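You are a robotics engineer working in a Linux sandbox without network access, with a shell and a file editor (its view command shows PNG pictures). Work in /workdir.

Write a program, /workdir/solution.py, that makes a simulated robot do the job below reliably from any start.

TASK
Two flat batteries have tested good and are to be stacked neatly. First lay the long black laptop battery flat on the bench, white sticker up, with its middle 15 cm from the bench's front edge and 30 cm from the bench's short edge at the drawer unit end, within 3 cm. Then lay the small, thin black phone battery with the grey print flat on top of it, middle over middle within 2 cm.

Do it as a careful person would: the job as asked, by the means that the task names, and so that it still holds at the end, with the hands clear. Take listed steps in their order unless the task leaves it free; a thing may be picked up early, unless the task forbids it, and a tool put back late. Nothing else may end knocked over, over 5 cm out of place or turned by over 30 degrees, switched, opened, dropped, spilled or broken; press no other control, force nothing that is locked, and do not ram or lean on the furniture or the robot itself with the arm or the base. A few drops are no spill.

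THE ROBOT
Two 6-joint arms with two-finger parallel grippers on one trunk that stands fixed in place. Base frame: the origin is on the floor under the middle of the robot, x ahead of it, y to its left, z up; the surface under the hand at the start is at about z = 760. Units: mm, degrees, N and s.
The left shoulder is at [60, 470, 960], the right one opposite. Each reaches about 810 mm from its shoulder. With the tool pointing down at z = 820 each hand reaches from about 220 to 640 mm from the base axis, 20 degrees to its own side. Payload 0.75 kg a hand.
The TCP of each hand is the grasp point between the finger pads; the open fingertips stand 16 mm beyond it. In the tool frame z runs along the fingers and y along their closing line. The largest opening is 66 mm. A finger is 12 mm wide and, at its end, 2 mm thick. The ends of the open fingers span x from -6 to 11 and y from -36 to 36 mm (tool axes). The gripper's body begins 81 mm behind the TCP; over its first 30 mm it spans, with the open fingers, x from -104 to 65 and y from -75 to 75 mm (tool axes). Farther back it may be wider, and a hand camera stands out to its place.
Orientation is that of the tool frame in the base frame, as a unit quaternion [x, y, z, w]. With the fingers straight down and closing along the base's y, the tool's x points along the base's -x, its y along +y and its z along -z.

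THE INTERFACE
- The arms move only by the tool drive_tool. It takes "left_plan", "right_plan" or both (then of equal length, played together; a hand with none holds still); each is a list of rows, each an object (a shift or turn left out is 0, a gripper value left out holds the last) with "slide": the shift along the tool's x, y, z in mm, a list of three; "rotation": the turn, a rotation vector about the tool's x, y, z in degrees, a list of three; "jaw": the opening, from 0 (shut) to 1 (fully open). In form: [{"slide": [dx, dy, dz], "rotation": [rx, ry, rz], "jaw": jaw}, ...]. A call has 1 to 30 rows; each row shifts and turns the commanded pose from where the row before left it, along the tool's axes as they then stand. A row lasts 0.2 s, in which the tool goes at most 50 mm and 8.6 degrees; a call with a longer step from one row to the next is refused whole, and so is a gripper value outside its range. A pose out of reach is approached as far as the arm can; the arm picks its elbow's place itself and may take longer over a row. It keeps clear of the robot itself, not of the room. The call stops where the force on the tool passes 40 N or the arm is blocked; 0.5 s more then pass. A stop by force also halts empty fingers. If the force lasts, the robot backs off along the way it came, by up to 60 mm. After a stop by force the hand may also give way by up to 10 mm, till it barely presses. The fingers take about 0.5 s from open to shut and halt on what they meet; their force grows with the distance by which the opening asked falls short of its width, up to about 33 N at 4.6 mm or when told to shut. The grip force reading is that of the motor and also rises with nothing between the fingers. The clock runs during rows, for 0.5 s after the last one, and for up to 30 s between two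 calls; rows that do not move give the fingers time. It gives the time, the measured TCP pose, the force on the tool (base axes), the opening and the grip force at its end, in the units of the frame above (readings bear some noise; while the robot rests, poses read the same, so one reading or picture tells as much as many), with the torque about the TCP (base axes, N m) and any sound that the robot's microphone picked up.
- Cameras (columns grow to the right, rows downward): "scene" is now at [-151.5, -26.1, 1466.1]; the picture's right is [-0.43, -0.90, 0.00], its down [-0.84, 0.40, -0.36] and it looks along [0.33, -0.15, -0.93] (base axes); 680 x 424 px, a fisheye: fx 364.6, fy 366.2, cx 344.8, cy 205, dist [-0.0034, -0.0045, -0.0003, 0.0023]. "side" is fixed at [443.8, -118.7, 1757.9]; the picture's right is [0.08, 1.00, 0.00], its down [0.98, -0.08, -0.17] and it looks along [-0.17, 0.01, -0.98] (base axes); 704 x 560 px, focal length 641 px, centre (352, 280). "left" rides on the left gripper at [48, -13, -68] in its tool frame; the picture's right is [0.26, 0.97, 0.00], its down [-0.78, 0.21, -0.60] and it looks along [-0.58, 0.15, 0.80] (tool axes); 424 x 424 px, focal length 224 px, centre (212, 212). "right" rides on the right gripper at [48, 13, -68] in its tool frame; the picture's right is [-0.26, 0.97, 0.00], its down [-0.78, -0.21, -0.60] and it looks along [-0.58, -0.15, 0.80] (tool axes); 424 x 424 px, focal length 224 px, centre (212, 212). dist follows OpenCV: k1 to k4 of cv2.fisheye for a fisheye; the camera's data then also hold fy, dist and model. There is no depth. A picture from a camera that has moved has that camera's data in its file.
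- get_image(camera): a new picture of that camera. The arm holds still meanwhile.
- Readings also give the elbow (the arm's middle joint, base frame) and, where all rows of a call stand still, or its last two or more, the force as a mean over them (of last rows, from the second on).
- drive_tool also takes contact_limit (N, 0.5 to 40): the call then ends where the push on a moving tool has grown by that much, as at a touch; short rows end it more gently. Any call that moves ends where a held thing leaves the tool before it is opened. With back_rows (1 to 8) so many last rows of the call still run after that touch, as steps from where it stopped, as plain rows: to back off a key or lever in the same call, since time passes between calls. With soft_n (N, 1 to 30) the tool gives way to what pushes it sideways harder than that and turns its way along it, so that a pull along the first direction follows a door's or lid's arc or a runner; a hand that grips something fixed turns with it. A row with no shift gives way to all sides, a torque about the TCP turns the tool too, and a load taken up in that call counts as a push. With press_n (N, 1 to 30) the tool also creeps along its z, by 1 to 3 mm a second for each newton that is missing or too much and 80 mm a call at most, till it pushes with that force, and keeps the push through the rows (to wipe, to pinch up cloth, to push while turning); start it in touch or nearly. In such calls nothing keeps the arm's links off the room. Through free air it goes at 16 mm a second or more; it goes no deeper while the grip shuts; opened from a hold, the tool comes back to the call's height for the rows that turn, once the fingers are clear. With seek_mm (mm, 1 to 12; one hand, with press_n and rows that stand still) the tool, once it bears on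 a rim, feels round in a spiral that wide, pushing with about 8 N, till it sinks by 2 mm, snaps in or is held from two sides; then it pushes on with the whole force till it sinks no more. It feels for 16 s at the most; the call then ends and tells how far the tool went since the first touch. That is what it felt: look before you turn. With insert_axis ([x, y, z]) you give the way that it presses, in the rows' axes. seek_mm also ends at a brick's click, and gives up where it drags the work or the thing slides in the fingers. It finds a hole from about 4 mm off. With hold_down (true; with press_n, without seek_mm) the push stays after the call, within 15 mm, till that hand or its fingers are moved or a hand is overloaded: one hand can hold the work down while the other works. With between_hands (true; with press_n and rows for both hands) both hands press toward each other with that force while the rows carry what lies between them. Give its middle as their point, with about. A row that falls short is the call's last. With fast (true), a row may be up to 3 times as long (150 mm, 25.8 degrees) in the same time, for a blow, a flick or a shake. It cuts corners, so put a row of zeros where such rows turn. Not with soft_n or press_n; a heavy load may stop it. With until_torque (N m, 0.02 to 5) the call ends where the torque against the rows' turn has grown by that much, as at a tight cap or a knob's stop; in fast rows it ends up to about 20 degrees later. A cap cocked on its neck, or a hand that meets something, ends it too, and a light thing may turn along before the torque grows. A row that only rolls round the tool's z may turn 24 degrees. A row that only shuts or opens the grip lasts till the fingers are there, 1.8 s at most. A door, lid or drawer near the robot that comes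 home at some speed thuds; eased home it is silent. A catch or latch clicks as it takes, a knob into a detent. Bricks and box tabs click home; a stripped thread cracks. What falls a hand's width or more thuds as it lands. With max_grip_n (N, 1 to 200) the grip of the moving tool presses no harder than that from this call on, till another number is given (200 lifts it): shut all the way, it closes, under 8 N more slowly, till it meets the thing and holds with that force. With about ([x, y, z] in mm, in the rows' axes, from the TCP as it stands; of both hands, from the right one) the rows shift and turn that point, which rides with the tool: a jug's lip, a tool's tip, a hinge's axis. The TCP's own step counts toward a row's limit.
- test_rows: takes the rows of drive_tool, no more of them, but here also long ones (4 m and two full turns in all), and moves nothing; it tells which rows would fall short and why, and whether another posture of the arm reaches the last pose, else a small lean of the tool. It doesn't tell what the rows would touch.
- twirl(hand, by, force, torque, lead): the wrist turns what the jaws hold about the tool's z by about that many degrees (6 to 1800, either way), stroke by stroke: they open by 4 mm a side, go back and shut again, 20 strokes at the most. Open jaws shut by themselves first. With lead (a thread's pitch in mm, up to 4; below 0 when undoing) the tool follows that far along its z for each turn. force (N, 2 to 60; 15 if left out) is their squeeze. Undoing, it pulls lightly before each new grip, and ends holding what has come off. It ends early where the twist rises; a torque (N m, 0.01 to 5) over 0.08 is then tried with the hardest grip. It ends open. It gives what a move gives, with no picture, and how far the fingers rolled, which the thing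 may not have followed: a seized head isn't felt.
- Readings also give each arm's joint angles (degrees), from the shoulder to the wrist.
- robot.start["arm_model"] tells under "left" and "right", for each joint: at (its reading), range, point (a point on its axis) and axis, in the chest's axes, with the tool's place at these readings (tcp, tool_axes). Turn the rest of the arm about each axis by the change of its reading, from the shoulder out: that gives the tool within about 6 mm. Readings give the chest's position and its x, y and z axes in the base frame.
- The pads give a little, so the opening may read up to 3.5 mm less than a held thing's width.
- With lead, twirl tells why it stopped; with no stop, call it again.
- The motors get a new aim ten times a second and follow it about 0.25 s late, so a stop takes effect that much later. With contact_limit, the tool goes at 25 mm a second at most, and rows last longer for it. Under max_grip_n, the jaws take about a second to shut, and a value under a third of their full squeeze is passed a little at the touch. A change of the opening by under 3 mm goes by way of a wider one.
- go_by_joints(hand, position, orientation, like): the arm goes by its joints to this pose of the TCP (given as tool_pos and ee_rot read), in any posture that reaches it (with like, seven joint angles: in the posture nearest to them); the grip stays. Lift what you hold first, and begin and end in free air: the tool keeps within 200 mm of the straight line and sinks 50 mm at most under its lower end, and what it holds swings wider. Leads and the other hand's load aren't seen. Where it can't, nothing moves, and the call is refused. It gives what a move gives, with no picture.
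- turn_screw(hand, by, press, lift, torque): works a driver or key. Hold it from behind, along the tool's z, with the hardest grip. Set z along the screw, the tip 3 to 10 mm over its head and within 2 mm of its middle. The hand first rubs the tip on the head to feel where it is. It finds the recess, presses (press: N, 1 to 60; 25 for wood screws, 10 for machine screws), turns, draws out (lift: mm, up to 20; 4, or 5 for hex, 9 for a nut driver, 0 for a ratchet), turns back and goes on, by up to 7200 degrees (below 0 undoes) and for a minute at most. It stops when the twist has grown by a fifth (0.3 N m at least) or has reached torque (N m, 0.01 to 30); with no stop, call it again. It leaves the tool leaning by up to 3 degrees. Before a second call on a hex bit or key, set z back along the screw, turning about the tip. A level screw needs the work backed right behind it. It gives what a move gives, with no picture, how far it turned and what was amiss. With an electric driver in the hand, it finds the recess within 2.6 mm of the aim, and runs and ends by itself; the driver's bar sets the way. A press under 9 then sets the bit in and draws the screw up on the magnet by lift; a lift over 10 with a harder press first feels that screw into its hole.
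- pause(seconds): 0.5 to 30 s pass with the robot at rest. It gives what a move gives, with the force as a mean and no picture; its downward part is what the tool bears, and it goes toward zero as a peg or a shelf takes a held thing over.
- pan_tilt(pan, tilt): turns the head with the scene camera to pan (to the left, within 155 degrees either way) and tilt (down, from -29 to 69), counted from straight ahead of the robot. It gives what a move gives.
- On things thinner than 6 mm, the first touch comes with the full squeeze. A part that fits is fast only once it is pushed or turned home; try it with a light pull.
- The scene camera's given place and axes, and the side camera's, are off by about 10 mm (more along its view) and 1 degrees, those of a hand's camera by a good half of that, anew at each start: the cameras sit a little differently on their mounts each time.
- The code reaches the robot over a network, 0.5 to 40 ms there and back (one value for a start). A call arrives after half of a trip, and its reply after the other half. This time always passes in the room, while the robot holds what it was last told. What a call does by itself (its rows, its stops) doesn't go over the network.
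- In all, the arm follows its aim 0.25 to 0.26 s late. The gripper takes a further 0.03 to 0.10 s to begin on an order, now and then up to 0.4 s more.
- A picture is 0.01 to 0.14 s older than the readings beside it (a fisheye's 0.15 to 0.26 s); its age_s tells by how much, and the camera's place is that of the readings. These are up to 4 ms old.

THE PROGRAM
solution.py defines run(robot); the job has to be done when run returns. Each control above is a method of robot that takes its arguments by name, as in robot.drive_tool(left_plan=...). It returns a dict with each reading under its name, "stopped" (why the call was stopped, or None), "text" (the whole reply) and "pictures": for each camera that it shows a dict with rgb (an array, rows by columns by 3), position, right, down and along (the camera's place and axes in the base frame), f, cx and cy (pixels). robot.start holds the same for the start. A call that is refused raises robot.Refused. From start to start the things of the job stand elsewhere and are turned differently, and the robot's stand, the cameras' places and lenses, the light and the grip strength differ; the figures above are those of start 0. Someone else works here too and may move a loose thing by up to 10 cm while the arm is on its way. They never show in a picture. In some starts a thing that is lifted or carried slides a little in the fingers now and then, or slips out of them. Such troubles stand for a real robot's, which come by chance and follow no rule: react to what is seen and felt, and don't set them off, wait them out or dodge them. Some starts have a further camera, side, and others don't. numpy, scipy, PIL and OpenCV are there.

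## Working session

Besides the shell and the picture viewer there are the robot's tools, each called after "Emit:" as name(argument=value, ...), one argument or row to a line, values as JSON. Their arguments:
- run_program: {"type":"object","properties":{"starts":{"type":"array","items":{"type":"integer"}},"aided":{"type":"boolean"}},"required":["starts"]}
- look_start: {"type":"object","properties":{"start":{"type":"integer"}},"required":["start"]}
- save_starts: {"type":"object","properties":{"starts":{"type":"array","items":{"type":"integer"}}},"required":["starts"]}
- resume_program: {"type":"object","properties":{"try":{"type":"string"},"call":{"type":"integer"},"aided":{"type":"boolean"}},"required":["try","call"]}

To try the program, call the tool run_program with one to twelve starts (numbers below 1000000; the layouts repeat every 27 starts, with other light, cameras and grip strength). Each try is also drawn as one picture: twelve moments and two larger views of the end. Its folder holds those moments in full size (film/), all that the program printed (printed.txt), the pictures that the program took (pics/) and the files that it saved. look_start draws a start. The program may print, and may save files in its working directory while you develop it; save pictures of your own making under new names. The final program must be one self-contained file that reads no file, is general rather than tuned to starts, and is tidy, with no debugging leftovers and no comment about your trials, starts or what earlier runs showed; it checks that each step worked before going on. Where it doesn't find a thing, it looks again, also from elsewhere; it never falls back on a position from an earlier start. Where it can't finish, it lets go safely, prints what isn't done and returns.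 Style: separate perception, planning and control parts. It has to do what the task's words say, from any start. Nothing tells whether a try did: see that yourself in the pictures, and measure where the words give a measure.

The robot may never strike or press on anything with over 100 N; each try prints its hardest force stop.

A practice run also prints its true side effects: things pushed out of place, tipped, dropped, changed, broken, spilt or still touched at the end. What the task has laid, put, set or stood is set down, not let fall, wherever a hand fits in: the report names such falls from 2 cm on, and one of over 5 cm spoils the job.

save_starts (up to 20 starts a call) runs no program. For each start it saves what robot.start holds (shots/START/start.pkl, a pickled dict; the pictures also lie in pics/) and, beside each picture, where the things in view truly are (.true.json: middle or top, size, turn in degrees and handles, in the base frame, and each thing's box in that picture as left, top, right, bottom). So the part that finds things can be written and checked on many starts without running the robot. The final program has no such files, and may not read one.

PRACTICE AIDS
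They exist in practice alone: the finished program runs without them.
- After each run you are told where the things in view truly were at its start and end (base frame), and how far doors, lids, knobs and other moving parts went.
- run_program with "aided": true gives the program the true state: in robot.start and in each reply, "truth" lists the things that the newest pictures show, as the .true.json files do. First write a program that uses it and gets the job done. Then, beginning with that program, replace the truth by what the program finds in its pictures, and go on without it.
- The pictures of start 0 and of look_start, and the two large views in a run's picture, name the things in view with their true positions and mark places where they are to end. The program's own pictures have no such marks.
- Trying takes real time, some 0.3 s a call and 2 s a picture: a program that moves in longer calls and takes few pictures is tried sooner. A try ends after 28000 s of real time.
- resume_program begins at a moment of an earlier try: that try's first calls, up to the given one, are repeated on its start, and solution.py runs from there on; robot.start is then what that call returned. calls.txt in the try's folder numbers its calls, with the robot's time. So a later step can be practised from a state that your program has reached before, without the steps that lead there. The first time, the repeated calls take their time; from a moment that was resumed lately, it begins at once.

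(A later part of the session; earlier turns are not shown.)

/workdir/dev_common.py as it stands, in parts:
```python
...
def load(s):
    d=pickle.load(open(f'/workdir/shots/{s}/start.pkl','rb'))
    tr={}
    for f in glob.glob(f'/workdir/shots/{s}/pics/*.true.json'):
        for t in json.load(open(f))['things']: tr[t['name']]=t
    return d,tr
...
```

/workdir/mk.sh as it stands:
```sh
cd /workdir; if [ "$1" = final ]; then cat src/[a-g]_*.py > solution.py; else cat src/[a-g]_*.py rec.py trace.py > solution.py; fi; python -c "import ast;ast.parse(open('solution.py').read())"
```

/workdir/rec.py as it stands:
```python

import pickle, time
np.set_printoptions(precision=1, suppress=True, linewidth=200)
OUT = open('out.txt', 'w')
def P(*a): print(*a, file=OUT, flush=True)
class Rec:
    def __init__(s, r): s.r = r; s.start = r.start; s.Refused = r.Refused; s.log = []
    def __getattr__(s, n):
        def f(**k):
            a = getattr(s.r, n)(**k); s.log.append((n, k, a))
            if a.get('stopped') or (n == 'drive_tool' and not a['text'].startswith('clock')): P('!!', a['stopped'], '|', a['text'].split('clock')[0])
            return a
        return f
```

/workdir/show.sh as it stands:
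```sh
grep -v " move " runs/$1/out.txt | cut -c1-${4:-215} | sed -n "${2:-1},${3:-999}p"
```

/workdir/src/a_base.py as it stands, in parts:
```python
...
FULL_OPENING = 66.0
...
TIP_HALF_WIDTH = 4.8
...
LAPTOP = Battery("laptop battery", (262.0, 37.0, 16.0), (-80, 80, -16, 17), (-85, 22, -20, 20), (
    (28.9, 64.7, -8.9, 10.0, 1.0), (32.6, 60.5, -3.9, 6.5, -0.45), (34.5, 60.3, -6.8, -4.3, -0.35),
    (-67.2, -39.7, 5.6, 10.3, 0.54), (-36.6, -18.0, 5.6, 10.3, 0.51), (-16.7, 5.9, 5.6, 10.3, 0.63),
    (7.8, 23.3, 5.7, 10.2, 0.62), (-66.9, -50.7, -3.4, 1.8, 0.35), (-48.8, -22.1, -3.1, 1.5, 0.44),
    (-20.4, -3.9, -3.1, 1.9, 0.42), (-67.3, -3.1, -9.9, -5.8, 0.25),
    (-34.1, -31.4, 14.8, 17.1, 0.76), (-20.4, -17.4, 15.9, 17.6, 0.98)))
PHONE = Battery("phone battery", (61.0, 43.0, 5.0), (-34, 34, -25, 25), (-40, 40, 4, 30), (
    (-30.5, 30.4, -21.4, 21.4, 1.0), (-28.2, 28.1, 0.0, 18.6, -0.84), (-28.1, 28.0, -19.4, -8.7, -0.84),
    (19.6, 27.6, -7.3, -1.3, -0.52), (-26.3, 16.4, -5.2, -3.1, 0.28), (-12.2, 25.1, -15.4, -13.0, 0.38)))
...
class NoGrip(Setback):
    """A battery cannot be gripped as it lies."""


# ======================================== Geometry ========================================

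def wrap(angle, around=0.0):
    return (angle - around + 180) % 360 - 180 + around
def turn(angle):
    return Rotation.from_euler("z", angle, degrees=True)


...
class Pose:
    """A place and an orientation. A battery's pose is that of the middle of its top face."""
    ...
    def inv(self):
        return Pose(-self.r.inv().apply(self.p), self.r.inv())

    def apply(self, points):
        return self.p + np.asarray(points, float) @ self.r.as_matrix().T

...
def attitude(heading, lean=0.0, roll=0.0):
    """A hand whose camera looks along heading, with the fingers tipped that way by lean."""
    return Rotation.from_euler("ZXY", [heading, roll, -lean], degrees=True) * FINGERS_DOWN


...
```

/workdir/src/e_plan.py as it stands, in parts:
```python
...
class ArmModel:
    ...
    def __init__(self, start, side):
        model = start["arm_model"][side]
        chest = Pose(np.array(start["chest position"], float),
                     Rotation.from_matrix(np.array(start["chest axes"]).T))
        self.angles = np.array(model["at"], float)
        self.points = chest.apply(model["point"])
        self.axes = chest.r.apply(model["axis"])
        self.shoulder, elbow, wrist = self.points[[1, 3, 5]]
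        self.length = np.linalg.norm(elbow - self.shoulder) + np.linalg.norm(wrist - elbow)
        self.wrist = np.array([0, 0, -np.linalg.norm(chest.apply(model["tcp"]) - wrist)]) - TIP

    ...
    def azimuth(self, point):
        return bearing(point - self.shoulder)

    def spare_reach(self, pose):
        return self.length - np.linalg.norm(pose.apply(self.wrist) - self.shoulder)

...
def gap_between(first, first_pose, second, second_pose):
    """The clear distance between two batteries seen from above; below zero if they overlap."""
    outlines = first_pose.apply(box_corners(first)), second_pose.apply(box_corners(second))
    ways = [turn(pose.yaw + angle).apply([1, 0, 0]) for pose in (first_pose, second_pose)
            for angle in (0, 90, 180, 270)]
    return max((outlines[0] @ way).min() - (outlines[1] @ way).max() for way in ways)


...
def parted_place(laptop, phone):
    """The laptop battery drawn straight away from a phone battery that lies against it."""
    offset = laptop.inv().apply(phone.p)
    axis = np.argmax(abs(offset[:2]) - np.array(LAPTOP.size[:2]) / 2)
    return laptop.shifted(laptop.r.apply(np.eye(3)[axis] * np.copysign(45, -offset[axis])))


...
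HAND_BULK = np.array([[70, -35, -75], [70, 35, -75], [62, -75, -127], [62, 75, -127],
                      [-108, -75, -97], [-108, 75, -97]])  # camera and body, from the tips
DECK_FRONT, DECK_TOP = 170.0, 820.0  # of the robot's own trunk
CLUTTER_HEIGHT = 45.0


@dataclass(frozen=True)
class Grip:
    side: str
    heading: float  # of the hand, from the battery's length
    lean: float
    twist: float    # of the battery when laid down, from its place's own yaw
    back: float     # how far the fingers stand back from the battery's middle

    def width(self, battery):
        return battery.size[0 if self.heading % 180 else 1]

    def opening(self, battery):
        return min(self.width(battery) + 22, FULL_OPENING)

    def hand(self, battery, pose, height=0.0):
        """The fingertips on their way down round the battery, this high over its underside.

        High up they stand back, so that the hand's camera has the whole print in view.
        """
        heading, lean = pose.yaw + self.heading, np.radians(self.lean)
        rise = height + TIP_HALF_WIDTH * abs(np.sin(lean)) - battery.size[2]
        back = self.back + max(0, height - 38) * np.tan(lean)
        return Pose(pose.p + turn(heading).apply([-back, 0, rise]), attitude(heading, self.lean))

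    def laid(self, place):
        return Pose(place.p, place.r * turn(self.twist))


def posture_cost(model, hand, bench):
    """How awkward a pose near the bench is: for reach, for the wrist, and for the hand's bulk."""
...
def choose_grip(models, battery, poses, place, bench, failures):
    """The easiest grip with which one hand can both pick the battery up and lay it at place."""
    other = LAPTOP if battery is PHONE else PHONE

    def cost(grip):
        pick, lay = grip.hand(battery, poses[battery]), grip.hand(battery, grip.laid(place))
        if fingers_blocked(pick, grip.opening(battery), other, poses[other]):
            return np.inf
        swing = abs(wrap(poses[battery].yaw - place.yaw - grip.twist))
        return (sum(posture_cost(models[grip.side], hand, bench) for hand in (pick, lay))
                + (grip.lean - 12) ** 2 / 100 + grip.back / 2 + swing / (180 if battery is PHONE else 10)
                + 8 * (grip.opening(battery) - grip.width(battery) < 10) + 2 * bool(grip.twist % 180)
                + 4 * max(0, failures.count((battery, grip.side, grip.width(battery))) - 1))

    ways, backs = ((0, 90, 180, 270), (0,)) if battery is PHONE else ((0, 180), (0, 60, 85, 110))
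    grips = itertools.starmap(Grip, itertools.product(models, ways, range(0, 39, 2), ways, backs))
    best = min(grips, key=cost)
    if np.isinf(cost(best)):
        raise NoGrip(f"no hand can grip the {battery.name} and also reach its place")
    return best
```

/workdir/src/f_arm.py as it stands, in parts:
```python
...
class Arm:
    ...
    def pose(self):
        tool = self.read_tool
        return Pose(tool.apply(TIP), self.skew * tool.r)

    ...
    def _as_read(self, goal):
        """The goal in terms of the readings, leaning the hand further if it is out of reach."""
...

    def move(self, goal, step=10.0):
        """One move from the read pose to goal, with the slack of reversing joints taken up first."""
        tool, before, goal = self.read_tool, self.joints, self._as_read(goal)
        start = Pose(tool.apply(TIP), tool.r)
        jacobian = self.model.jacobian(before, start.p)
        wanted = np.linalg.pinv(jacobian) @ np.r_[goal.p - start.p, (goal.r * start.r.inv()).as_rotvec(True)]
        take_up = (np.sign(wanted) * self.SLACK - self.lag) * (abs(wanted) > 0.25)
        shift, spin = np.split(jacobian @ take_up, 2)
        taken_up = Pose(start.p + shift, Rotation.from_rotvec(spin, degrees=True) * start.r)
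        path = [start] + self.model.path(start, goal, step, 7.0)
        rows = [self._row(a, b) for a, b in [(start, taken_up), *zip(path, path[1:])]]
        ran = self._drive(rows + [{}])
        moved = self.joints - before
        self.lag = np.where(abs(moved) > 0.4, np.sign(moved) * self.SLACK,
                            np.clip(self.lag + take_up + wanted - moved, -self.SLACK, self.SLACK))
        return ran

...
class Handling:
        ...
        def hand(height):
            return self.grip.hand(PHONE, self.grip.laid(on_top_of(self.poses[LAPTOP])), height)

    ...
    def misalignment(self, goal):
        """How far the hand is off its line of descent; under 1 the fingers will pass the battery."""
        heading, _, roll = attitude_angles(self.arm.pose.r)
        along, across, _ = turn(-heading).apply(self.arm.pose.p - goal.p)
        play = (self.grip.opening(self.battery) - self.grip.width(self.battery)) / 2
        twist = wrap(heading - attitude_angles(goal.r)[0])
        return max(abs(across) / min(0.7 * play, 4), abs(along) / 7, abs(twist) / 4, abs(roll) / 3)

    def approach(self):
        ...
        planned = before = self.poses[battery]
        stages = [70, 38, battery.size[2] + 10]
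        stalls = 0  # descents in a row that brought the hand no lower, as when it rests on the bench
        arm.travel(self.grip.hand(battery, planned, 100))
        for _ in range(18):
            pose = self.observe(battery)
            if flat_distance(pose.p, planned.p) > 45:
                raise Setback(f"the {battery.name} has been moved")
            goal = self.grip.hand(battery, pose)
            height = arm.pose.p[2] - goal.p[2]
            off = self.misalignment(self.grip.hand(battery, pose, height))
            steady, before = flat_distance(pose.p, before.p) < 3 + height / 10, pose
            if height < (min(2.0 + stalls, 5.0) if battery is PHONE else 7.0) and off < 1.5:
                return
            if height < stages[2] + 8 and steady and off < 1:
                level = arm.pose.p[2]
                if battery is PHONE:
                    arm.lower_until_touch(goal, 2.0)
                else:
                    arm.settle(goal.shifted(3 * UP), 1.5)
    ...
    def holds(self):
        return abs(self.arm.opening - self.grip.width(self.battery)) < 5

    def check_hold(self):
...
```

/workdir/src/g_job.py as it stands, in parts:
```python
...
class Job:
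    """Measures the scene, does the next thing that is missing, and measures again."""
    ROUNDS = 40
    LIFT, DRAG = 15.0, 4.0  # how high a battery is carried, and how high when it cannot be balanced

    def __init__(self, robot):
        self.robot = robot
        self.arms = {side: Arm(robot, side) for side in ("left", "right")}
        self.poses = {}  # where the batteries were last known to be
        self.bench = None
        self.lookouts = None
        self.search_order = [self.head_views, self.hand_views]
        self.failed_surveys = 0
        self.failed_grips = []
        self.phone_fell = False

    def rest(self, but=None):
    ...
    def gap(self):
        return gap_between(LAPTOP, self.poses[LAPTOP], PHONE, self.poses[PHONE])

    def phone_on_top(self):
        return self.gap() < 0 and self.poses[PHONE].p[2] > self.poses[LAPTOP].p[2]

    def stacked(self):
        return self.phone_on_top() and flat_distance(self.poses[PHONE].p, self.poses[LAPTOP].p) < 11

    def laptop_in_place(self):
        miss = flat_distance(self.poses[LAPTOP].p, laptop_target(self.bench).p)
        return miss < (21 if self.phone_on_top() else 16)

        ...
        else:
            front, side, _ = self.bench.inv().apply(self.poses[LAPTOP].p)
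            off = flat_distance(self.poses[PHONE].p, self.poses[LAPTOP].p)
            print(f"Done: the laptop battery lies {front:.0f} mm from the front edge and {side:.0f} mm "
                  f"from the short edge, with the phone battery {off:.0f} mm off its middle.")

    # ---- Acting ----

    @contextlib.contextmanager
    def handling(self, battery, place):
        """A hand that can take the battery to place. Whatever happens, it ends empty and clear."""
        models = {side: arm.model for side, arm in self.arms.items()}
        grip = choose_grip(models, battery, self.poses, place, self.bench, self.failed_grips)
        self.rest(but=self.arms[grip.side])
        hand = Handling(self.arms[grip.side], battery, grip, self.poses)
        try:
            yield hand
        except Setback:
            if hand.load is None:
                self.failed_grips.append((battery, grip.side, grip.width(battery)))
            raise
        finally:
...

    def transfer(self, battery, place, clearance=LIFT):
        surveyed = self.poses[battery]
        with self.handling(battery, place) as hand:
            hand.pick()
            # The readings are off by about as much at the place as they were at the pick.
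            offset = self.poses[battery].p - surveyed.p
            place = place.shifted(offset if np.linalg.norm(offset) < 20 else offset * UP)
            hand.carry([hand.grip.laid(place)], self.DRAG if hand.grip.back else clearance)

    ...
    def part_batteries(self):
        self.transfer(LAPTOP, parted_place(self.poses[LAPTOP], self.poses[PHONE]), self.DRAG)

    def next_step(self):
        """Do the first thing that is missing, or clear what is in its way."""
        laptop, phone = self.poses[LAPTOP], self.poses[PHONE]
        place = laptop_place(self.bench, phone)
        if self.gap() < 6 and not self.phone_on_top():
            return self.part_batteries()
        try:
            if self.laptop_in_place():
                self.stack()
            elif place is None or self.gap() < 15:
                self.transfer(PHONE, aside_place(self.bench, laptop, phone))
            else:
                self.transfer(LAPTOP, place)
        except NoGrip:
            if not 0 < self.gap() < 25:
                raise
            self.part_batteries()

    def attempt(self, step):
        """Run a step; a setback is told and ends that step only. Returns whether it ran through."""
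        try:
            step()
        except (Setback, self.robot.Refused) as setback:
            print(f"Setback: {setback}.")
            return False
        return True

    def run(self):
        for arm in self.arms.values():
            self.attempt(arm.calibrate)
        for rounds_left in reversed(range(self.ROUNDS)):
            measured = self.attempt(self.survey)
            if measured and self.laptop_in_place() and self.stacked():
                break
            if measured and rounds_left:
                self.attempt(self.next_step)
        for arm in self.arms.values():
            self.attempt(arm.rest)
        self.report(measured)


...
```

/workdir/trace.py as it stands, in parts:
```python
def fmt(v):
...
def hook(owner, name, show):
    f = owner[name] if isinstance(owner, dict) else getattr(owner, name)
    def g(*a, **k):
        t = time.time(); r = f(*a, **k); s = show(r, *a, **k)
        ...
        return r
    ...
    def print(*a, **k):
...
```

```bash
cd /workdir && cp -r src src_v3 && python - <<'EOF'
def sub(path, old, new):
    s=open(path).read()
    assert s.count(old)==1,(path,old,s.count(old))
    open(path,'w').write(s.replace(old,new))
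sub('src/a_base.py','''    """A battery cannot be gripped as it lies."""
''','''    """A battery cannot be gripped as it lies."""

    def __init__(self, battery):
        super().__init__(f"no hand can grip the {battery.name} as it lies and take it to its place")
        self.battery = battery
''')
E='src/e_plan.py'
sub(E,'''CLUTTER_HEIGHT = 45.0
''','''CLUTTER_HEIGHT = 45.0
MAX_LEAN = 38  # beyond it the gripper's body comes down to the bench
''')
sub(E,'''    heading: float  # of the hand, from the battery's length
    lean: float
    twist: float    # of the battery when laid down, from its place's own yaw
    back: float     # how far the fingers stand back from the battery's middle
''','''    heading: float      # of the hand, from the battery's length
    lean: float
    twist: float        # of the battery when laid down, from its place's own yaw
    back: float         # how far the fingers stand back from the battery's middle
    slant: float = 0.0  # how far the hand is turned from square with the battery
''')
sub(E,'''    def opening(self, battery):
        return min(self.width(battery) + 22, FULL_OPENING)
''','''    def span(self, battery):
        """The least opening at which the fingers pass the battery."""
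        slant = np.radians(abs(self.slant))
        return (self.width(battery) + 2 * TIP_HALF_WIDTH * np.sin(slant)) / np.cos(slant)

    def opening(self, battery):
        return min(self.span(battery) + 22, FULL_OPENING)
''')
sub(E,'''        return Pose(pose.p + turn(heading).apply([-back, 0, rise]), attitude(heading, self.lean))
''','''        return Pose(pose.p + turn(heading).apply([-back, 0, rise]), attitude(heading + self.slant, self.lean))
''')
sub(E,'''    grips = itertools.starmap(Grip, itertools.product(models, ways, range(0, 39, 2), ways, backs))
    best = min(grips, key=cost)
    if np.isinf(cost(best)):
        raise NoGrip(f"no hand can grip the {battery.name} and also reach its place")
    return best
''','''    leans = range(0, MAX_LEAN + 1, 2)
    best = min(itertools.starmap(Grip, itertools.product(models, ways, leans, ways, backs)), key=cost)
    if np.isinf(cost(best)):
        raise NoGrip(battery)
    return best


def plan_fetch(models, laptop, phone, bench):
    """For a phone battery that lies far off: a nearer place, and a grip on its near end to drag it there."""
    def cost(grip):
        return posture_cost(models[grip.side], grip.hand(PHONE, phone), bench) + abs(grip.slant) / 5

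    lengthwise = itertools.product(models, (0, 180), [MAX_LEAN], [0], [16], range(-25, 26, 5))
    crosswise = itertools.product(models, (90, 270), [MAX_LEAN], [0], [11])
    best = min(itertools.starmap(Grip, [*lengthwise, *crosswise]), key=cost)
    nearer = phone.p - turn(models[best.side].azimuth(phone.p)).apply([70, 0, 0])
    place = Pose(bench.apply(np.maximum(bench.inv().apply(nearer), [60, 60, 0])), phone.r)
    if np.isinf(cost(best)) or gap_between(PHONE, place, LAPTOP, laptop) < 10:
        raise NoGrip(PHONE)
    return place, best
''')
F='src/f_arm.py'
sub(F,'''    def move(self, goal, step=10.0):
''','''    def reaches(self, goal):
        """Whether the fingertips get to goal with the gripper's body staying above them."""
        read = self._as_read(goal)
        return self.model.spare_reach(read) > 5 and (self.skew * read.r).apply(HAND_BULK)[:, 2].min() > 0

    def move(self, goal, step=10.0):
''')
sub(F,'''        play = (self.grip.opening(self.battery) - self.grip.width(self.battery)) / 2
''','''        play = (self.grip.opening(self.battery) - self.grip.span(self.battery)) / 2
''')
sub(F,'''            goal = self.grip.hand(battery, pose)
            height = arm''','''            goal = self.grip.hand(battery, pose)
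            if not arm.reaches(goal):
                raise NoGrip(battery)
            height = arm''')
sub(F,'''        return abs(self.arm.opening - self.grip.width(self.battery)) < 5
''','''        return self.grip.width(self.battery) - 5 < self.arm.opening < self.grip.span(self.battery) + 5
''')
G='src/g_job.py'
sub(G,'''    ROUNDS = 40
''','''    ROUNDS, DEAD_ENDS = 40, 4  # how often it measures and acts at most, and how often it may find no grip
''')
sub(G,'''        self.poses = {}  # where the batteries were last known to be
''','''        self.models = {side: arm.model for side, arm in self.arms.items()}
        self.poses = {}  # where the batteries were last known to be
''')
sub(G,'''        self.failed_grips = []
''','''        self.failed_grips = []
        self.dead_ends = 0
''')
sub(G,'''    @contextlib.contextmanager
    def handling(self, battery, place):
        """A hand that can take the battery to place. Whatever happens, it ends empty and clear."""
        models = {side: arm.model for side, arm in self.arms.items()}
        grip = choose_grip(models, battery, self.poses, place, self.bench, self.failed_grips)
''','''    @contextlib.contextmanager
    def handling(self, battery, place, grip=None):
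        """A hand that can take the battery to place. Whatever happens, it ends empty and clear."""
        grip = grip or choose_grip(self.models, battery, self.poses, place, self.bench, self.failed_grips)
''')
sub(G,'''    def transfer(self, battery, place, clearance=LIFT):
        surveyed = self.poses[battery]
        with self.handling(battery, place) as hand:
''','''    def transfer(self, battery, place, grip=None, clearance=LIFT):
        surveyed = self.poses[battery]
        with self.handling(battery, place, grip) as hand:
''')
sub(G,'''parted_place(self.poses[LAPTOP], self.poses[PHONE]), self.DRAG)
''','''parted_place(self.poses[LAPTOP], self.poses[PHONE]), clearance=self.DRAG)

    def fetch_phone(self):
        self.transfer(PHONE, *plan_fetch(self.models, self.poses[LAPTOP], self.poses[PHONE], self.bench))
''')
sub(G,'''        except NoGrip:
            if not 0 < self.gap() < 25:
                raise
            self.part_batteries()
''','''        except NoGrip as trouble:
            if 0 < self.gap() < 25:
                self.part_batteries()
            elif trouble.battery is PHONE and not self.phone_on_top():
                self.fetch_phone()
            else:
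                raise
''')
sub(G,'''            print(f"Setback: {setback}.")
''','''            print(f"Setback: {setback}.")
            self.dead_ends += isinstance(setback, NoGrip)
''')
sub(G,'''            if measured and self.laptop_in_place() and self.stacked():
                break
            if measured and rounds_left:
''','''            done = measured and self.laptop_in_place() and self.stacked()
            if done or not rounds_left or self.dead_ends == self.DEAD_ENDS:
                break
            if measured:
''')
EOF
cat >> trace.py <<'EOF'
hook(G, 'plan_fetch', lambda r, m, l, p, b: f'{r[1]} spare {m[r[1].side].spare_reach(r[1].hand(PHONE, p)):.0f} from {fmt(p)} to {fmt(r[0])}')
EOF
cat > resume.py <<'EOF'

_run = run
def run(robot):
    import gzip
    old = pickle.load(gzip.open('/workdir/runs/018_start1004/rec.pkl.gz'))[0] if False else None
    start = dict(robot.start)
    for k, v in SAVED.items(): start.setdefault(k, v)
    pics = {}
    for side in ('left', 'right'):
        r = robot.get_image(camera=side); pics[side] = r['pictures'][side]
    start.update(r); start['pictures'] = pics
    class R:
        Refused = robot.Refused
        def __getattr__(s, n): return getattr(robot, n)
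    rr = R(); rr.start = start
    _run(rr)
EOF
python - <<'EOF'
import pickle,gzip
s=pickle.load(gzip.open('/workdir/runs/018_start1004/rec.pkl.gz'))[0]
open('/workdir/resume.py','a').write('SAVED = '+repr({k:s[k] for k in ('arm_model','chest position','chest axes')})+'\n')
EOF
sh mk.sh final; awk 'length>110{print FILENAME": "FNR}' solution.py; sh mk.sh; cat resume.py >> solution.py; sed -n 84,100p runs/023_start3017/calls.txt | tr '\n' '|'
```

```text
84 141.7 s drive_tool|85 143.5 s drive_tool|86 147.4 s drive_tool|87 151.6 s drive_tool|88 151.6 s get_image|89 153.2 s drive_tool|90 153.2 s get_image|91 154.6 s drive_tool|92 154.6 s get_image|93 156.2 s drive_tool|94 156.2 s get_image|95 170.1 s drive_tool|96 170.1 s get_image|97 171.7 s drive_tool|98 171.7 s get_image|99 173.1 s drive_tool|100 173.2 s get_image|
```

Emit:
resume_program(
  try="023_start3017",
  call=95,
  aided=true,
)

```text
start 3017: the program ran to its end; ended at 404 s after 134 calls; force stops 0; side effects: none; picture: runs/024_start3017/film.png
truly, at the start (base frame, mm): laptop battery middle [552.0, -196.0, 768.0], turned -135.0 degrees; bench end top [537.0, -99.0, 760.0], turned -135.0 degrees; phone battery middle [612.0, 143.0, 762.0], turned -178.0 degrees; print key middle [514.0, -429.0, 831.0], slid to -0.0 (shut 0.0, open 2.0); second network plug middle [677.0, 16.0, 765.0], turned -135.0 degrees; label printer middle [561.0, -436.0, 802.0], turned -135.0 degrees; first network plug middle [705.0, 45.0, 765.0], turned -135.0 degrees; red test probe middle [675.0, -201.0, 765.0], turned -138.0 degrees; black test probe middle [690.0, -223.0, 765.0], turned -138.0 degrees; blue patch lead middle [707.0, -38.0, 763.0]; computer power button middle [667.0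, -434.0, 796.0], slid to -0.0 (shut 0.0, open 2.0); black test lead middle [752.0, -203.0, 774.0]; black banana plug middle [771.0, -144.0, 795.0], turned 149.0 degrees
truly, at the end (base frame, mm): laptop battery middle [517.0, -50.0, 768.0], turned -134.0 degrees; bench end top [537.0, -99.0, 760.0], turned -135.0 degrees; phone battery middle [517.0, -53.0, 778.0], turned 138.0 degrees; print key middle [514.0, -429.0, 831.0], slid to -0.0 (shut 0.0, open 2.0)
truly, parts that move: print key slides from 0 (shut) to 2 (open) mm: -0 at the start, -0 to -0 on the way, -0 at the end; computer power button slides from 0 (shut) to 2 (open) mm: -0 at the start, -0 to -0 on the way, -0 at the end; meter dial turns from -60 (shut) to 60 (open) degrees: -60 at the start, -60 to -60 on the way, -60 at the end; top drawer slides from 0 (shut) to 400 (open) mm: 0 at the start, 0 to 0 on the way, 0 at the end; cable test key slides from 0 (shut) to 2 (open) mm: -0 at the start, -0 to -0 on the way, -0 at the end; mouse main button slides from 0 (shut) to 1 (open) mm: -0 at the start, -0 to -0 on the way, -0 at the end; mouse wheel turns from 0 (shut) to 360 (open) degrees: 0 at the start, 0 to 0 on the way, 0 at the end; mouse menu button slides from 0 (shut) to 1 (open) mm: -0 at the start, -0 to -0 on the way, -0 at the end
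Setback: no hand can grip the phone battery as it lies and take it to its place.
Done: the laptop battery lies 150 mm from the front edge and 298 mm from the short edge, with the phone battery 3 mm off its middle.
```

```bash
cd /workdir; sh show.sh 024_start3017 | head -150; ls runs/024_start3017 runs/024_start3017/pics | head -80
```

```text
#5 calibrate_mount [ 41.5 -16.8 -63.8] 0.95 
#10 calibrate_mount [ 48.2  10.  -67.1] 1.00 
#21 measure_scene [([ 197.8 -157.9  760. ] y-46.0 t0.0), {laptop: ([521.3 -57.5 776. ] y-133.7 t0.0), phone : ([688.8  83.2 765. ] y-178.0 t0.0)}] uv [152.5 302.5  16. ] T[522.0, -47.0, 768.0] y-133 t0 T[688.0, 98.0
#21 measure_scene uverr [-0.1 -3.7] [16s]
>> Setback: no hand can grip the phone battery as it lies and take it to its place.
#29 measure_scene [([ 196.9 -156.5  760. ] y-46.0 t0.0), {laptop: ([520.4 -56.1 776. ] y-133.7 t0.0), phone : ([687.8  85.1 765. ] y-177.9 t0.0)}] uv [152.5 302.5  16. ] T[522.0, -47.0, 768.0] y-133 t0 T[688.0, 98.0
#29 measure_scene uverr [-0.1 -3.7] [10s]
#29 plan_fetch Grip(side='left', heading=180, lean=38, twist=0, back=16, slant=-25) spare 10 from ([687.8  85.1 765. ] y-177.9 t0.0) to ([628.1 121.7 765. ] y-177.9 t0.0) 
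#34 observe phone  ([687.5  97.8 763.7] y-176.5 t0.0) s0.98 tip-top [-52.5 -39.  100.8] hand [153.8  37.9  -0.3] skew [-0.4  0.3 -0. ] T[688.0, 98.0, 762.0] y-177 t0 
#36 observe phone  ([687.3  97.5 763.4] y-176.5 t0.0) s0.98 tip-top [-36.7 -18.   66.5] hand [154.7  38.   -0.1] skew [-0.4  0.3 -0. ] T[688.0, 98.0, 762.0] y-177 t0 
#38 observe phone  ([687.4  97.3 763. ] y-176.4 t0.0) s0.99 tip-top [-14.1  -7.3  35.6] hand [155.1  38.   -0.1] skew [-0.3  0.5  0. ] T[688.0, 98.0, 762.0] y-177 t0 
#40 observe phone  ([687.5  97.2 763.4] y-176.3 t0.0) s0.98 tip-top [-15.2  -6.3  12.7] hand [154.8  37.4   0.2] skew [-0.3  0.5  0. ] T[688.0, 98.0, 762.0] y-177 t0 
#45 lower_until_touch err [ 1.8 -1.3  1.5] [8s]
#46 observe phone  ([687.6  97.1 763.5] y-176.4 t0.0) s0.97 tip-top [-12.5  -7.2  -0.7] hand [154.9  38.1  -0.1] skew [-0.3  0.5  0. ] T[688.0, 98.0, 762.0] y-177 t0 
#47 set_jaws l 0 -> 42.1 at [673.8  94.8 762.8] 
#52 look_at_load load [-21.2  -1.   15. ] [-177.8   37.3   -0.8] s0.97 at ([639.1 128.6 763.8] y154.8 t0.6) T[639.0, 130.0, 763.0] y155 t1 
#57 lower_until_touch err [ 1.9 -1.2  1.8] [7s]
#58 set_jaws l 66.0 -> 65.8 at [603.9 130.5 764.8] 
#61 set_jaws l 66.0 -> 66.0 at [603.3 129.2 811.2] 
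#71 measure_scene [([ 194.6 -159.   760. ] y-46.0 t0.0), {laptop: ([520.  -56.8 776. ] y-133.8 t0.0), phone : ([628.8 119.5 765. ] y-179.4 t0.0)}] uv [152.5 305.   16. ] T[522.0, -47.0, 768.0] y-133 t0 T[629.0, 133.
#71 measure_scene uverr [-0.1 -1.2] [11s]
#71 choose_grip Grip(side='left', heading=180, lean=38, twist=270, back=0, slant=0.0) spare 43 36 place ([520.  -56.8 781. ] y-133.8 t0.0) 
#75 observe laptop ([519.3 -50.3 774.5] y-132.2 t0.0) s0.98 tip-top [-26.9  -6.4  84.9] hand [88.  38.5 -1.3] skew [-1.4  0.7 -0. ] T[522.0, -47.0, 768.0] y-133 t0 
#77 observe laptop ([519.8 -49.5 774.8] y-132.2 t0.0) s0.98 tip-top [ 0.4 -1.8 36.5] hand [90.  38.4  0.1] skew [-1.5  0.2 -0. ] T[522.0, -47.0, 768.0] y-133 t0 
#78 set_jaws l 65.0 -> 66.0 at [517.9 -51.7 811. ] 
#82 observe phone  ([630.  132.9 764.9] y-178.0 t0.0) s0.99 tip-top [-46.8 -12.9 110.4] hand [178.9  38.2  -1.1] skew [-0.5  0.4 -0. ] T[629.0, 133.0, 762.0] y-178 t0 
#84 observe phone  ([629.8 132.6 764.8] y-178.2 t0.0) s0.99 tip-top [-24.5   1.   66.3] hand [180.1  38.1  -0.2] skew [-0.5  0.5 -0. ] T[629.0, 133.0, 762.0] y-178 t0 
#86 observe phone  ([629.7 132.7 764.8] y-178.1 t0.0) s0.99 tip-top [-0.2 -0.3 36.7] hand [180.2  38.1   0.2] skew [-0.3  0.5 -0. ] T[629.0, 133.0, 762.0] y-178 t0 
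#88 observe phone  ([629.7 132.5 764.7] y-178.3 t0.0) s0.99 tip-top [-0.4  1.  12.6] hand [179.9  37.5   0.5] skew [-0.3  0.6 -0. ] T[629.0, 133.0, 762.0] y-178 t0 
#95 lower_until_touch err [ 0.3 -0.4  1.4] [12s]
#96 observe phone  ([629.5 132.3 764.7] y-178.3 t0.0) s0.98 tip-top [ 0.4 -0.3 -0.8] hand [180.2  38.4   0.3] skew [-0.2  0.7  0. ] T[629.0, 133.0, 762.0] y-178 t0 
#97 set_jaws l 0 -> 41.9 at [630.1 132.1 764. ] 
#110 look_at_load load [-0.2  0.1 -0.8] [-179.7   37.7   -0.1] s0.94 at ([518.4 -49.7 791.9] y137.6 t0.6) T[519.0, -49.0, 791.0] y138 t1 
#117 lower_until_touch err [ 0.4 -1.3 -0.3] [15s]
#118 set_jaws l 65.0 -> 64.9 at [521.8 -49.6 778.9] 
#121 set_jaws l 66.0 -> 64.9 at [521.  -50.5 824.5] 
#131 measure_scene [([ 198.3 -155.6  760. ] y-46.5 t0.0), {laptop: ([517.4 -59.6 776. ] y-134.0 t0.0), phone : ([518.6 -61.9 781. ] y136.8 t0.0)}] uv [150.  297.5  16. ] T[517.0, -50.0, 768.0] y-134 t0 T[517.0, -53.
#131 measure_scene uverr [-1.2 -3. ] [16s]
>> Done: the laptop battery lies 150 mm from the front edge and 298 mm from the short edge, with the phone battery 3 mm off its middle.
runs/024_start3017:
calls.txt
film
film.png
out.txt
pics
printed.txt
rec.pkl.gz
solution.py
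surv_021.pkl
surv_029.pkl
surv_071.pkl
surv_131.pkl

runs/024_start3017/pics:
116_left.json
116_left.png
117_right.json
117_right.png
120_left.json
120_left.png
122_left.json
122_left.png
126_right.json
126_right.png
128_right.json
128_right.png
131_scene.json
131_scene.png
133_right.json
133_right.png
136_right.json
136_right.png
138_right.json
138_right.png
140_right.json
140_right.png
143_right.json
143_right.png
145_right.json
145_right.png
147_right.json
147_right.png
149_right.json
149_right.png
155_left.json
155_left.png
157_left.json
157_left.png
159_left.json
159_left.png
162_left.json
162_left.png
168_left.json
168_left.png
175_left.json
175_left.png
189_right.json
189_right.png
191_right.json
191_right.png
193_right.json
193_right.png
195_right.json
195_right.png
201_left.json
201_left.png
203_left.json
203_left.png
208_left.json
208_left.png
210_left.json
210_left.png
212_left.json
212_left.png
215_left.json
215_left.png
223_left.json
223_left.png
238_left.json
```

```bash
cd /workdir; cat src/e_plan.py; cat mk.sh resume.py show.sh
```

```text
# ======================================== Planning ========================================

class ArmModel:
    """The kinematics of one arm."""

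    def __init__(self, start, side):
        model = start["arm_model"][side]
        chest = Pose(np.array(start["chest position"], float),
                     Rotation.from_matrix(np.array(start["chest axes"]).T))
        self.angles = np.array(model["at"], float)
        self.points = chest.apply(model["point"])
        self.axes = chest.r.apply(model["axis"])
        self.shoulder, elbow, wrist = self.points[[1, 3, 5]]
        self.length = np.linalg.norm(elbow - self.shoulder) + np.linalg.norm(wrist - elbow)
        self.wrist = np.array([0, 0, -np.linalg.norm(chest.apply(model["tcp"]) - wrist)]) - TIP

    def jacobian(self, angles, tip):
        """The tip's shift and turn for one degree of each joint."""
        link, columns = Pose(np.zeros(3), Rotation.identity()), []
        for point, axis, angle in zip(self.points, self.axes, angles - self.angles):
            way = link.r.apply(axis)
            columns.append(np.r_[np.radians(np.cross(way, tip - link.apply(point))), way])
            spin = Rotation.from_rotvec(axis * angle, degrees=True)
            link = link * Pose(point - spin.apply(point), spin)
        return np.array(columns).T

    def azimuth(self, point):
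        return bearing(point - self.shoulder)

    def spare_reach(self, pose):
        return self.length - np.linalg.norm(pose.apply(self.wrist) - self.shoulder)

    def path(self, start, goal, step, angle_step):
        """Poses on the straight way to goal, turning the way round that the wrist allows."""
        ends = [attitude_angles(pose.r) for pose in (start, goal)]
        for angles, pose in zip(ends, (start, goal)):
            angles[0] = wrap(angles[0], self.azimuth(pose.p))
        count = int(np.ceil(max(np.linalg.norm(goal.p - start.p) / step,
                                np.linalg.norm(ends[1] - ends[0]) / angle_step, 1)))
        return [Pose(start.p + (goal.p - start.p) * i / count,
                     attitude(*(ends[0] + (ends[1] - ends[0]) * i / count)))
                for i in range(1, count + 1)]


# ---- Where to look from ----

def rest_pose(model, heading=0.0, lean=70.0):
    """High up and clear of the bench, with the hand's camera facing the wall."""
    return Pose(model.shoulder + turn(heading).apply([490, 0, 300]), attitude(heading, lean))


def lookout(model, point, heading, lean):
    """A pose to look from, drawn in toward the shoulder as far as the arm's reach needs."""
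    pose = Pose(point, attitude(heading, lean))
    while model.spare_reach(pose) < 25:
        inward = model.shoulder - pose.apply(model.wrist)
        pose = pose.shifted(5 * inward / np.linalg.norm(inward))
    return pose


def survey_lookouts(model, laptop, attempt):
    """Four views along the laptop battery from the robot's side of it, other ones at each attempt."""
    heading = model.azimuth(laptop.p) + 35
    heading += wrap(2 * (laptop.yaw - heading)) / 2
    back, aside, swing = [(0, 0, 0), (60, 40, 0), (20, 70, -30), (100, -30, 25)][attempt % 4]
    return [lookout(model, laptop.at_height(BENCH_Z + 270).p + turn(heading).apply([x - back, y + aside, 0]),
                    heading + 10 + swing, lean)
            for x, y, lean in ((-125, 60, -22), (-125, 160, -22), (-45, 150, -18), (-45, 60, -18))]


def sweep_lookouts(model):
    """Views that together cover what an arm can reach on the bench."""
    inward = -np.sign(model.shoulder[1])
    pivot = np.r_[model.shoulder[:2], BENCH_Z + 230]
    return [lookout(model, pivot + turn(angle).apply([470, 0, 0]), angle, 0)
            for angle in inward * np.array([10, 30, 50])]


# ---- Where the batteries go ----

def gap_between(first, first_pose, second, second_pose):
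    """The clear distance between two batteries seen from above; below zero if they overlap."""
    outlines = first_pose.apply(box_corners(first)), second_pose.apply(box_corners(second))
    ways = [turn(pose.yaw + angle).apply([1, 0, 0]) for pose in (first_pose, second_pose)
            for angle in (0, 90, 180, 270)]
    return max((outlines[0] @ way).min() - (outlines[1] @ way).max() for way in ways)


def laptop_target(bench):
    return Pose(bench.apply([*LAPTOP_PLACE, LAPTOP.size[2]]), bench.r * turn(90))


def laptop_place(bench, phone):
    """The target, edged away from the phone battery if that lies close; None if it is in the way."""
    target = laptop_target(bench)
    away = (target.p - phone.p) * [1, 1, 0]
    for shift, gap in ((0, 20), (4, 20), (8, 12)):
        place = target.shifted(shift * away / (np.linalg.norm(away) + 1e-6))
        if gap_between(LAPTOP, place, PHONE, phone) > gap:
            return place
    return None


def aside_place(bench, laptop, phone):
    """A spot for the phone battery between the front edge and the laptop battery's place."""
    spots = [Pose(bench.apply([70, y, PHONE.size[2]]), bench.r * turn(90)) for y in range(100, 501, 100)]
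    return min(spots, key=lambda spot: (gap_between(PHONE, spot, LAPTOP, laptop) < 20,
                                        flat_distance(spot.p, phone.p)))


def against_edge(laptop, phone):
    """The phone battery leaning on the part of the laptop battery that is nearest to it."""
    half = np.array(LAPTOP.size) / 2
    edge = laptop.apply(np.clip(laptop.inv().apply(phone.p), -half, half))
    return Pose(edge, phone.r).at_height(BENCH_Z + PHONE.size[2])


def parted_place(laptop, phone):
    """The laptop battery drawn straight away from a phone battery that lies against it."""
    offset = laptop.inv().apply(phone.p)
    axis = np.argmax(abs(offset[:2]) - np.array(LAPTOP.size[:2]) / 2)
    return laptop.shifted(laptop.r.apply(np.eye(3)[axis] * np.copysign(45, -offset[axis])))


def on_top_of(laptop):
    return laptop.levelled().shifted(PHONE.size[2] * UP)


def stacking_route(model, grip, laptop, phone):
    """The phone battery's way onto the laptop battery, over whose edge it passes squarely."""
    place = grip.laid(on_top_of(laptop))
    beside = place.shifted(laptop.r.apply([0, np.copysign(55, laptop.inv().apply(phone.p)[1]), 0]))
    if above_face(LAPTOP, laptop, phone.p) or model.spare_reach(grip.hand(PHONE, beside)) < 10:
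        return [place]
    return [beside, place]


# ---- How they are gripped ----

HAND_BULK = np.array([[70, -35, -75], [70, 35, -75], [62, -75, -127], [62, 75, -127],
                      [-108, -75, -97], [-108, 75, -97]])  # camera and body, from the tips
DECK_FRONT, DECK_TOP = 170.0, 820.0  # of the robot's own trunk
CLUTTER_HEIGHT = 45.0
MAX_LEAN = 38  # beyond it the gripper's body comes down to the bench


@dataclass(frozen=True)
class Grip:
    side: str
    heading: float      # of the hand, from the battery's length
    lean: float
    twist: float        # of the battery when laid down, from its place's own yaw
    back: float         # how far the fingers stand back from the battery's middle
    slant: float = 0.0  # how far the hand is turned from square with the battery

    def width(self, battery):
        return battery.size[0 if self.heading % 180 else 1]

    def span(self, battery):
        """The least opening at which the fingers pass the battery."""
        slant = np.radians(abs(self.slant))
        return (self.width(battery) + 2 * TIP_HALF_WIDTH * np.sin(slant)) / np.cos(slant)

    def opening(self, battery):
        return min(self.span(battery) + 22, FULL_OPENING)

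    def hand(self, battery, pose, height=0.0):
        """The fingertips on their way down round the battery, this high over its underside.

        High up they stand back, so that the hand's camera has the whole print in view.
        """
        heading, lean = pose.yaw + self.heading, np.radians(self.lean)
        rise = height + TIP_HALF_WIDTH * abs(np.sin(lean)) - battery.size[2]
        back = self.back + max(0, height - 38) * np.tan(lean)
        return Pose(pose.p + turn(heading).apply([-back, 0, rise]), attitude(heading + self.slant, self.lean))

    def laid(self, place):
        return Pose(place.p, place.r * turn(self.twist))


def posture_cost(model, hand, bench):
    """How awkward a pose near the bench is: for reach, for the wrist, and for the hand's bulk."""
    spare = model.spare_reach(hand)
    wrist_turn = abs(wrap(attitude_angles(hand.r)[0] - model.azimuth(hand.p)))
    bulk = hand.apply(HAND_BULK)
    meets_trunk = ((bulk[:, 0] < DECK_FRONT + 15) & (bulk[:, 2] < DECK_TOP + 20)).any()
    if spare < 10 or wrist_turn > 140 or meets_trunk:
        return np.inf
    # The bench is clear from its corner up to the batteries; beyond them other things may stand.
    on_bench = bench.inv().apply(bulk)
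    beyond = (on_bench[:, :2] > np.maximum(bench.inv().apply(hand.p)[:2], LAPTOP_PLACE) + 35).any(1)
    beyond &= (on_bench[:, :2] > 0).all(1)
    return (max(0, 50 - spare) ** 2 / 100 + max(0, wrist_turn - 100) ** 2 / 200
            + (beyond * np.maximum(CLUTTER_HEIGHT - on_bench[:, 2], 0)).max() / 2)


def fingers_blocked(hand, opening, other, pose):
    """Whether an open finger would come down on the other battery, which lies at pose."""
    tips = hand.apply([[x, y * (opening / 2 + d), 0] for x in (-8, 8) for y in (-1, 1) for d in (0, 8)])
    return hand.p[2] < pose.p[2] - 2 and above_face(other, pose, tips, 1 if other is LAPTOP else 12).any()


def choose_grip(models, battery, poses, place, bench, failures):
    """The easiest grip with which one hand can both pick the battery up and lay it at place."""
    other = LAPTOP if battery is PHONE else PHONE

    def cost(grip):
        pick, lay = grip.hand(battery, poses[battery]), grip.hand(battery, grip.laid(place))
        if fingers_blocked(pick, grip.opening(battery), other, poses[other]):
            return np.inf
        swing = abs(wrap(poses[battery].yaw - place.yaw - grip.twist))
        return (sum(posture_cost(models[grip.side], hand, bench) for hand in (pick, lay))
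                + (grip.lean - 12) ** 2 / 100 + grip.back / 2 + swing / (180 if battery is PHONE else 10)
                + 8 * (grip.opening(battery) - grip.width(battery) < 10) + 2 * bool(grip.twist % 180)
                + 4 * max(0, failures.count((battery, grip.side, grip.width(battery))) - 1))

    ways, backs = ((0, 90, 180, 270), (0,)) if battery is PHONE else ((0, 180), (0, 60, 85, 110))
    leans = range(0, MAX_LEAN + 1, 2)
    best = min(itertools.starmap(Grip, itertools.product(models, ways, leans, ways, backs)), key=cost)
    if np.isinf(cost(best)):
        raise NoGrip(battery)
    return best


def plan_fetch(models, laptop, phone, bench):
    """For a phone battery that lies far off: a nearer place, and a grip on its near end to drag it there."""
    def cost(grip):
        return posture_cost(models[grip.side], grip.hand(PHONE, phone), bench) + abs(grip.slant) / 5

    lengthwise = itertools.product(models, (0, 180), [MAX_LEAN], [0], [16], range(-25, 26, 5))
    crosswise = itertools.product(models, (90, 270), [MAX_LEAN], [0], [11])
    best = min(itertools.starmap(Grip, [*lengthwise, *crosswise]), key=cost)
    nearer = phone.p - turn(models[best.side].azimuth(phone.p)).apply([70, 0, 0])
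    place = Pose(bench.apply(np.maximum(bench.inv().apply(nearer), [60, 60, 0])), phone.r)
    if np.isinf(cost(best)) or gap_between(PHONE, place, LAPTOP, laptop) < 10:
        raise NoGrip(PHONE)
    return place, best


cd /workdir; if [ "$1" = final ]; then cat src/[a-g]_*.py > solution.py; else cat src/[a-g]_*.py rec.py trace.py > solution.py; fi; python -c "import ast;ast.parse(open('solution.py').read())"

_run = run
def run(robot):
    import gzip
    old = pickle.load(gzip.open('/workdir/runs/018_start1004/rec.pkl.gz'))[0] if False else None
    start = dict(robot.start)
    for k, v in SAVED.items(): start.setdefault(k, v)
    pics = {}
    for side in ('left', 'right'):
        r = robot.get_image(camera=side); pics[side] = r['pictures'][side]
    start.update(r); start['pictures'] = pics
    class R:
        Refused = robot.Refused
        def __getattr__(s, n): return getattr(robot, n)
    rr = R(); rr.start = start
    _run(rr)
SAVED = {'arm_model': {'left': {'at': [52.89, 21.67, 0.0, 66.55, 0.09, 92.57, 52.75], 'range': [[-175.0, 175.0], [-104.0, 70.0], [0.0, 0.0], [2.0, 178.0], [-175.0, 175.0], [-105.0, 126.0], [-175.0, 175.0]], 'point': [[60.0, 470.0, -48.0], [60.0, 470.0, 0.0], [60.0, 470.0, 0.0], [160.2, 337.5, 256.8], [280.8, 178.1, 263.0], [341.2, 98.4, 266.1], [340.2, 99.5, 161.4]], 'axis': [[0.0, 0.0, -1.0], [0.7974, 0.6034, 0.0], [0.0, 0.0, 0.0], [0.7974, 0.6034, 0.0], [-0.6031, 0.7971, -0.0311], [0.7975, 0.6034, -0.0016], [0.0096, -0.01, 0.9999]], 'slides': [False, False, False, False, False, False, False], 'tcp': [339.3, 100.4, 66.4], 'tool_axes': [[-1.0, 0.0016, 0.0088], [0.0017, 0.9999, 0.01], [-0.0088, 0.01, -0.9999]]}, 'right': {'at': [30.59, 18.01, 0.0, 81.24, -0.11, 81.43, 30.48], 'range': [[-175.0, 175.0], [-104.0, 70.0], [0.0, 0.0], [2.0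, 178.0], [-175.0, 175.0], [-105.0, 126.0], [-175.0, 175.0]], 'point': [[60.0, -470.0, -48.1], [60.0, -470.0, 0.0], [60.0, -470.0, 0.0], [188.6, -394.0, 266.9], [358.5, -293.5, 234.8], [443.5, -243.3, 218.7], [442.5, -244.1, 114.0]], 'axis': [[0.0, 0.0, 1.0], [-0.5089, 0.8608, 0.0], [0.0, 0.0, 0.0], [-0.5089, 0.8608, 0.0], [0.8496, 0.5023, -0.1606], [-0.5092, 0.8607, -0.0018], [-0.0091, -0.0075, -0.9999]], 'slides': [False, False, False, False, False, False, False], 'tcp': [441.7, -244.8, 19.0], 'tool_axes': [[-1.0, -0.0014, 0.0083], [-0.0015, 1.0, -0.0075], [-0.0083, -0.0075, -0.9999]]}}, 'chest position': [0.2, -0.2, 960.1], 'chest axes': [[1.0, 0.0, 0.0], [0.0, 1.0, 0.0], [0.0, 0.0, 1.0]]}
grep -v " move " runs/$1/out.txt | cut -c1-${4:-215} | sed -n "${2:-1},${3:-999}p"
```

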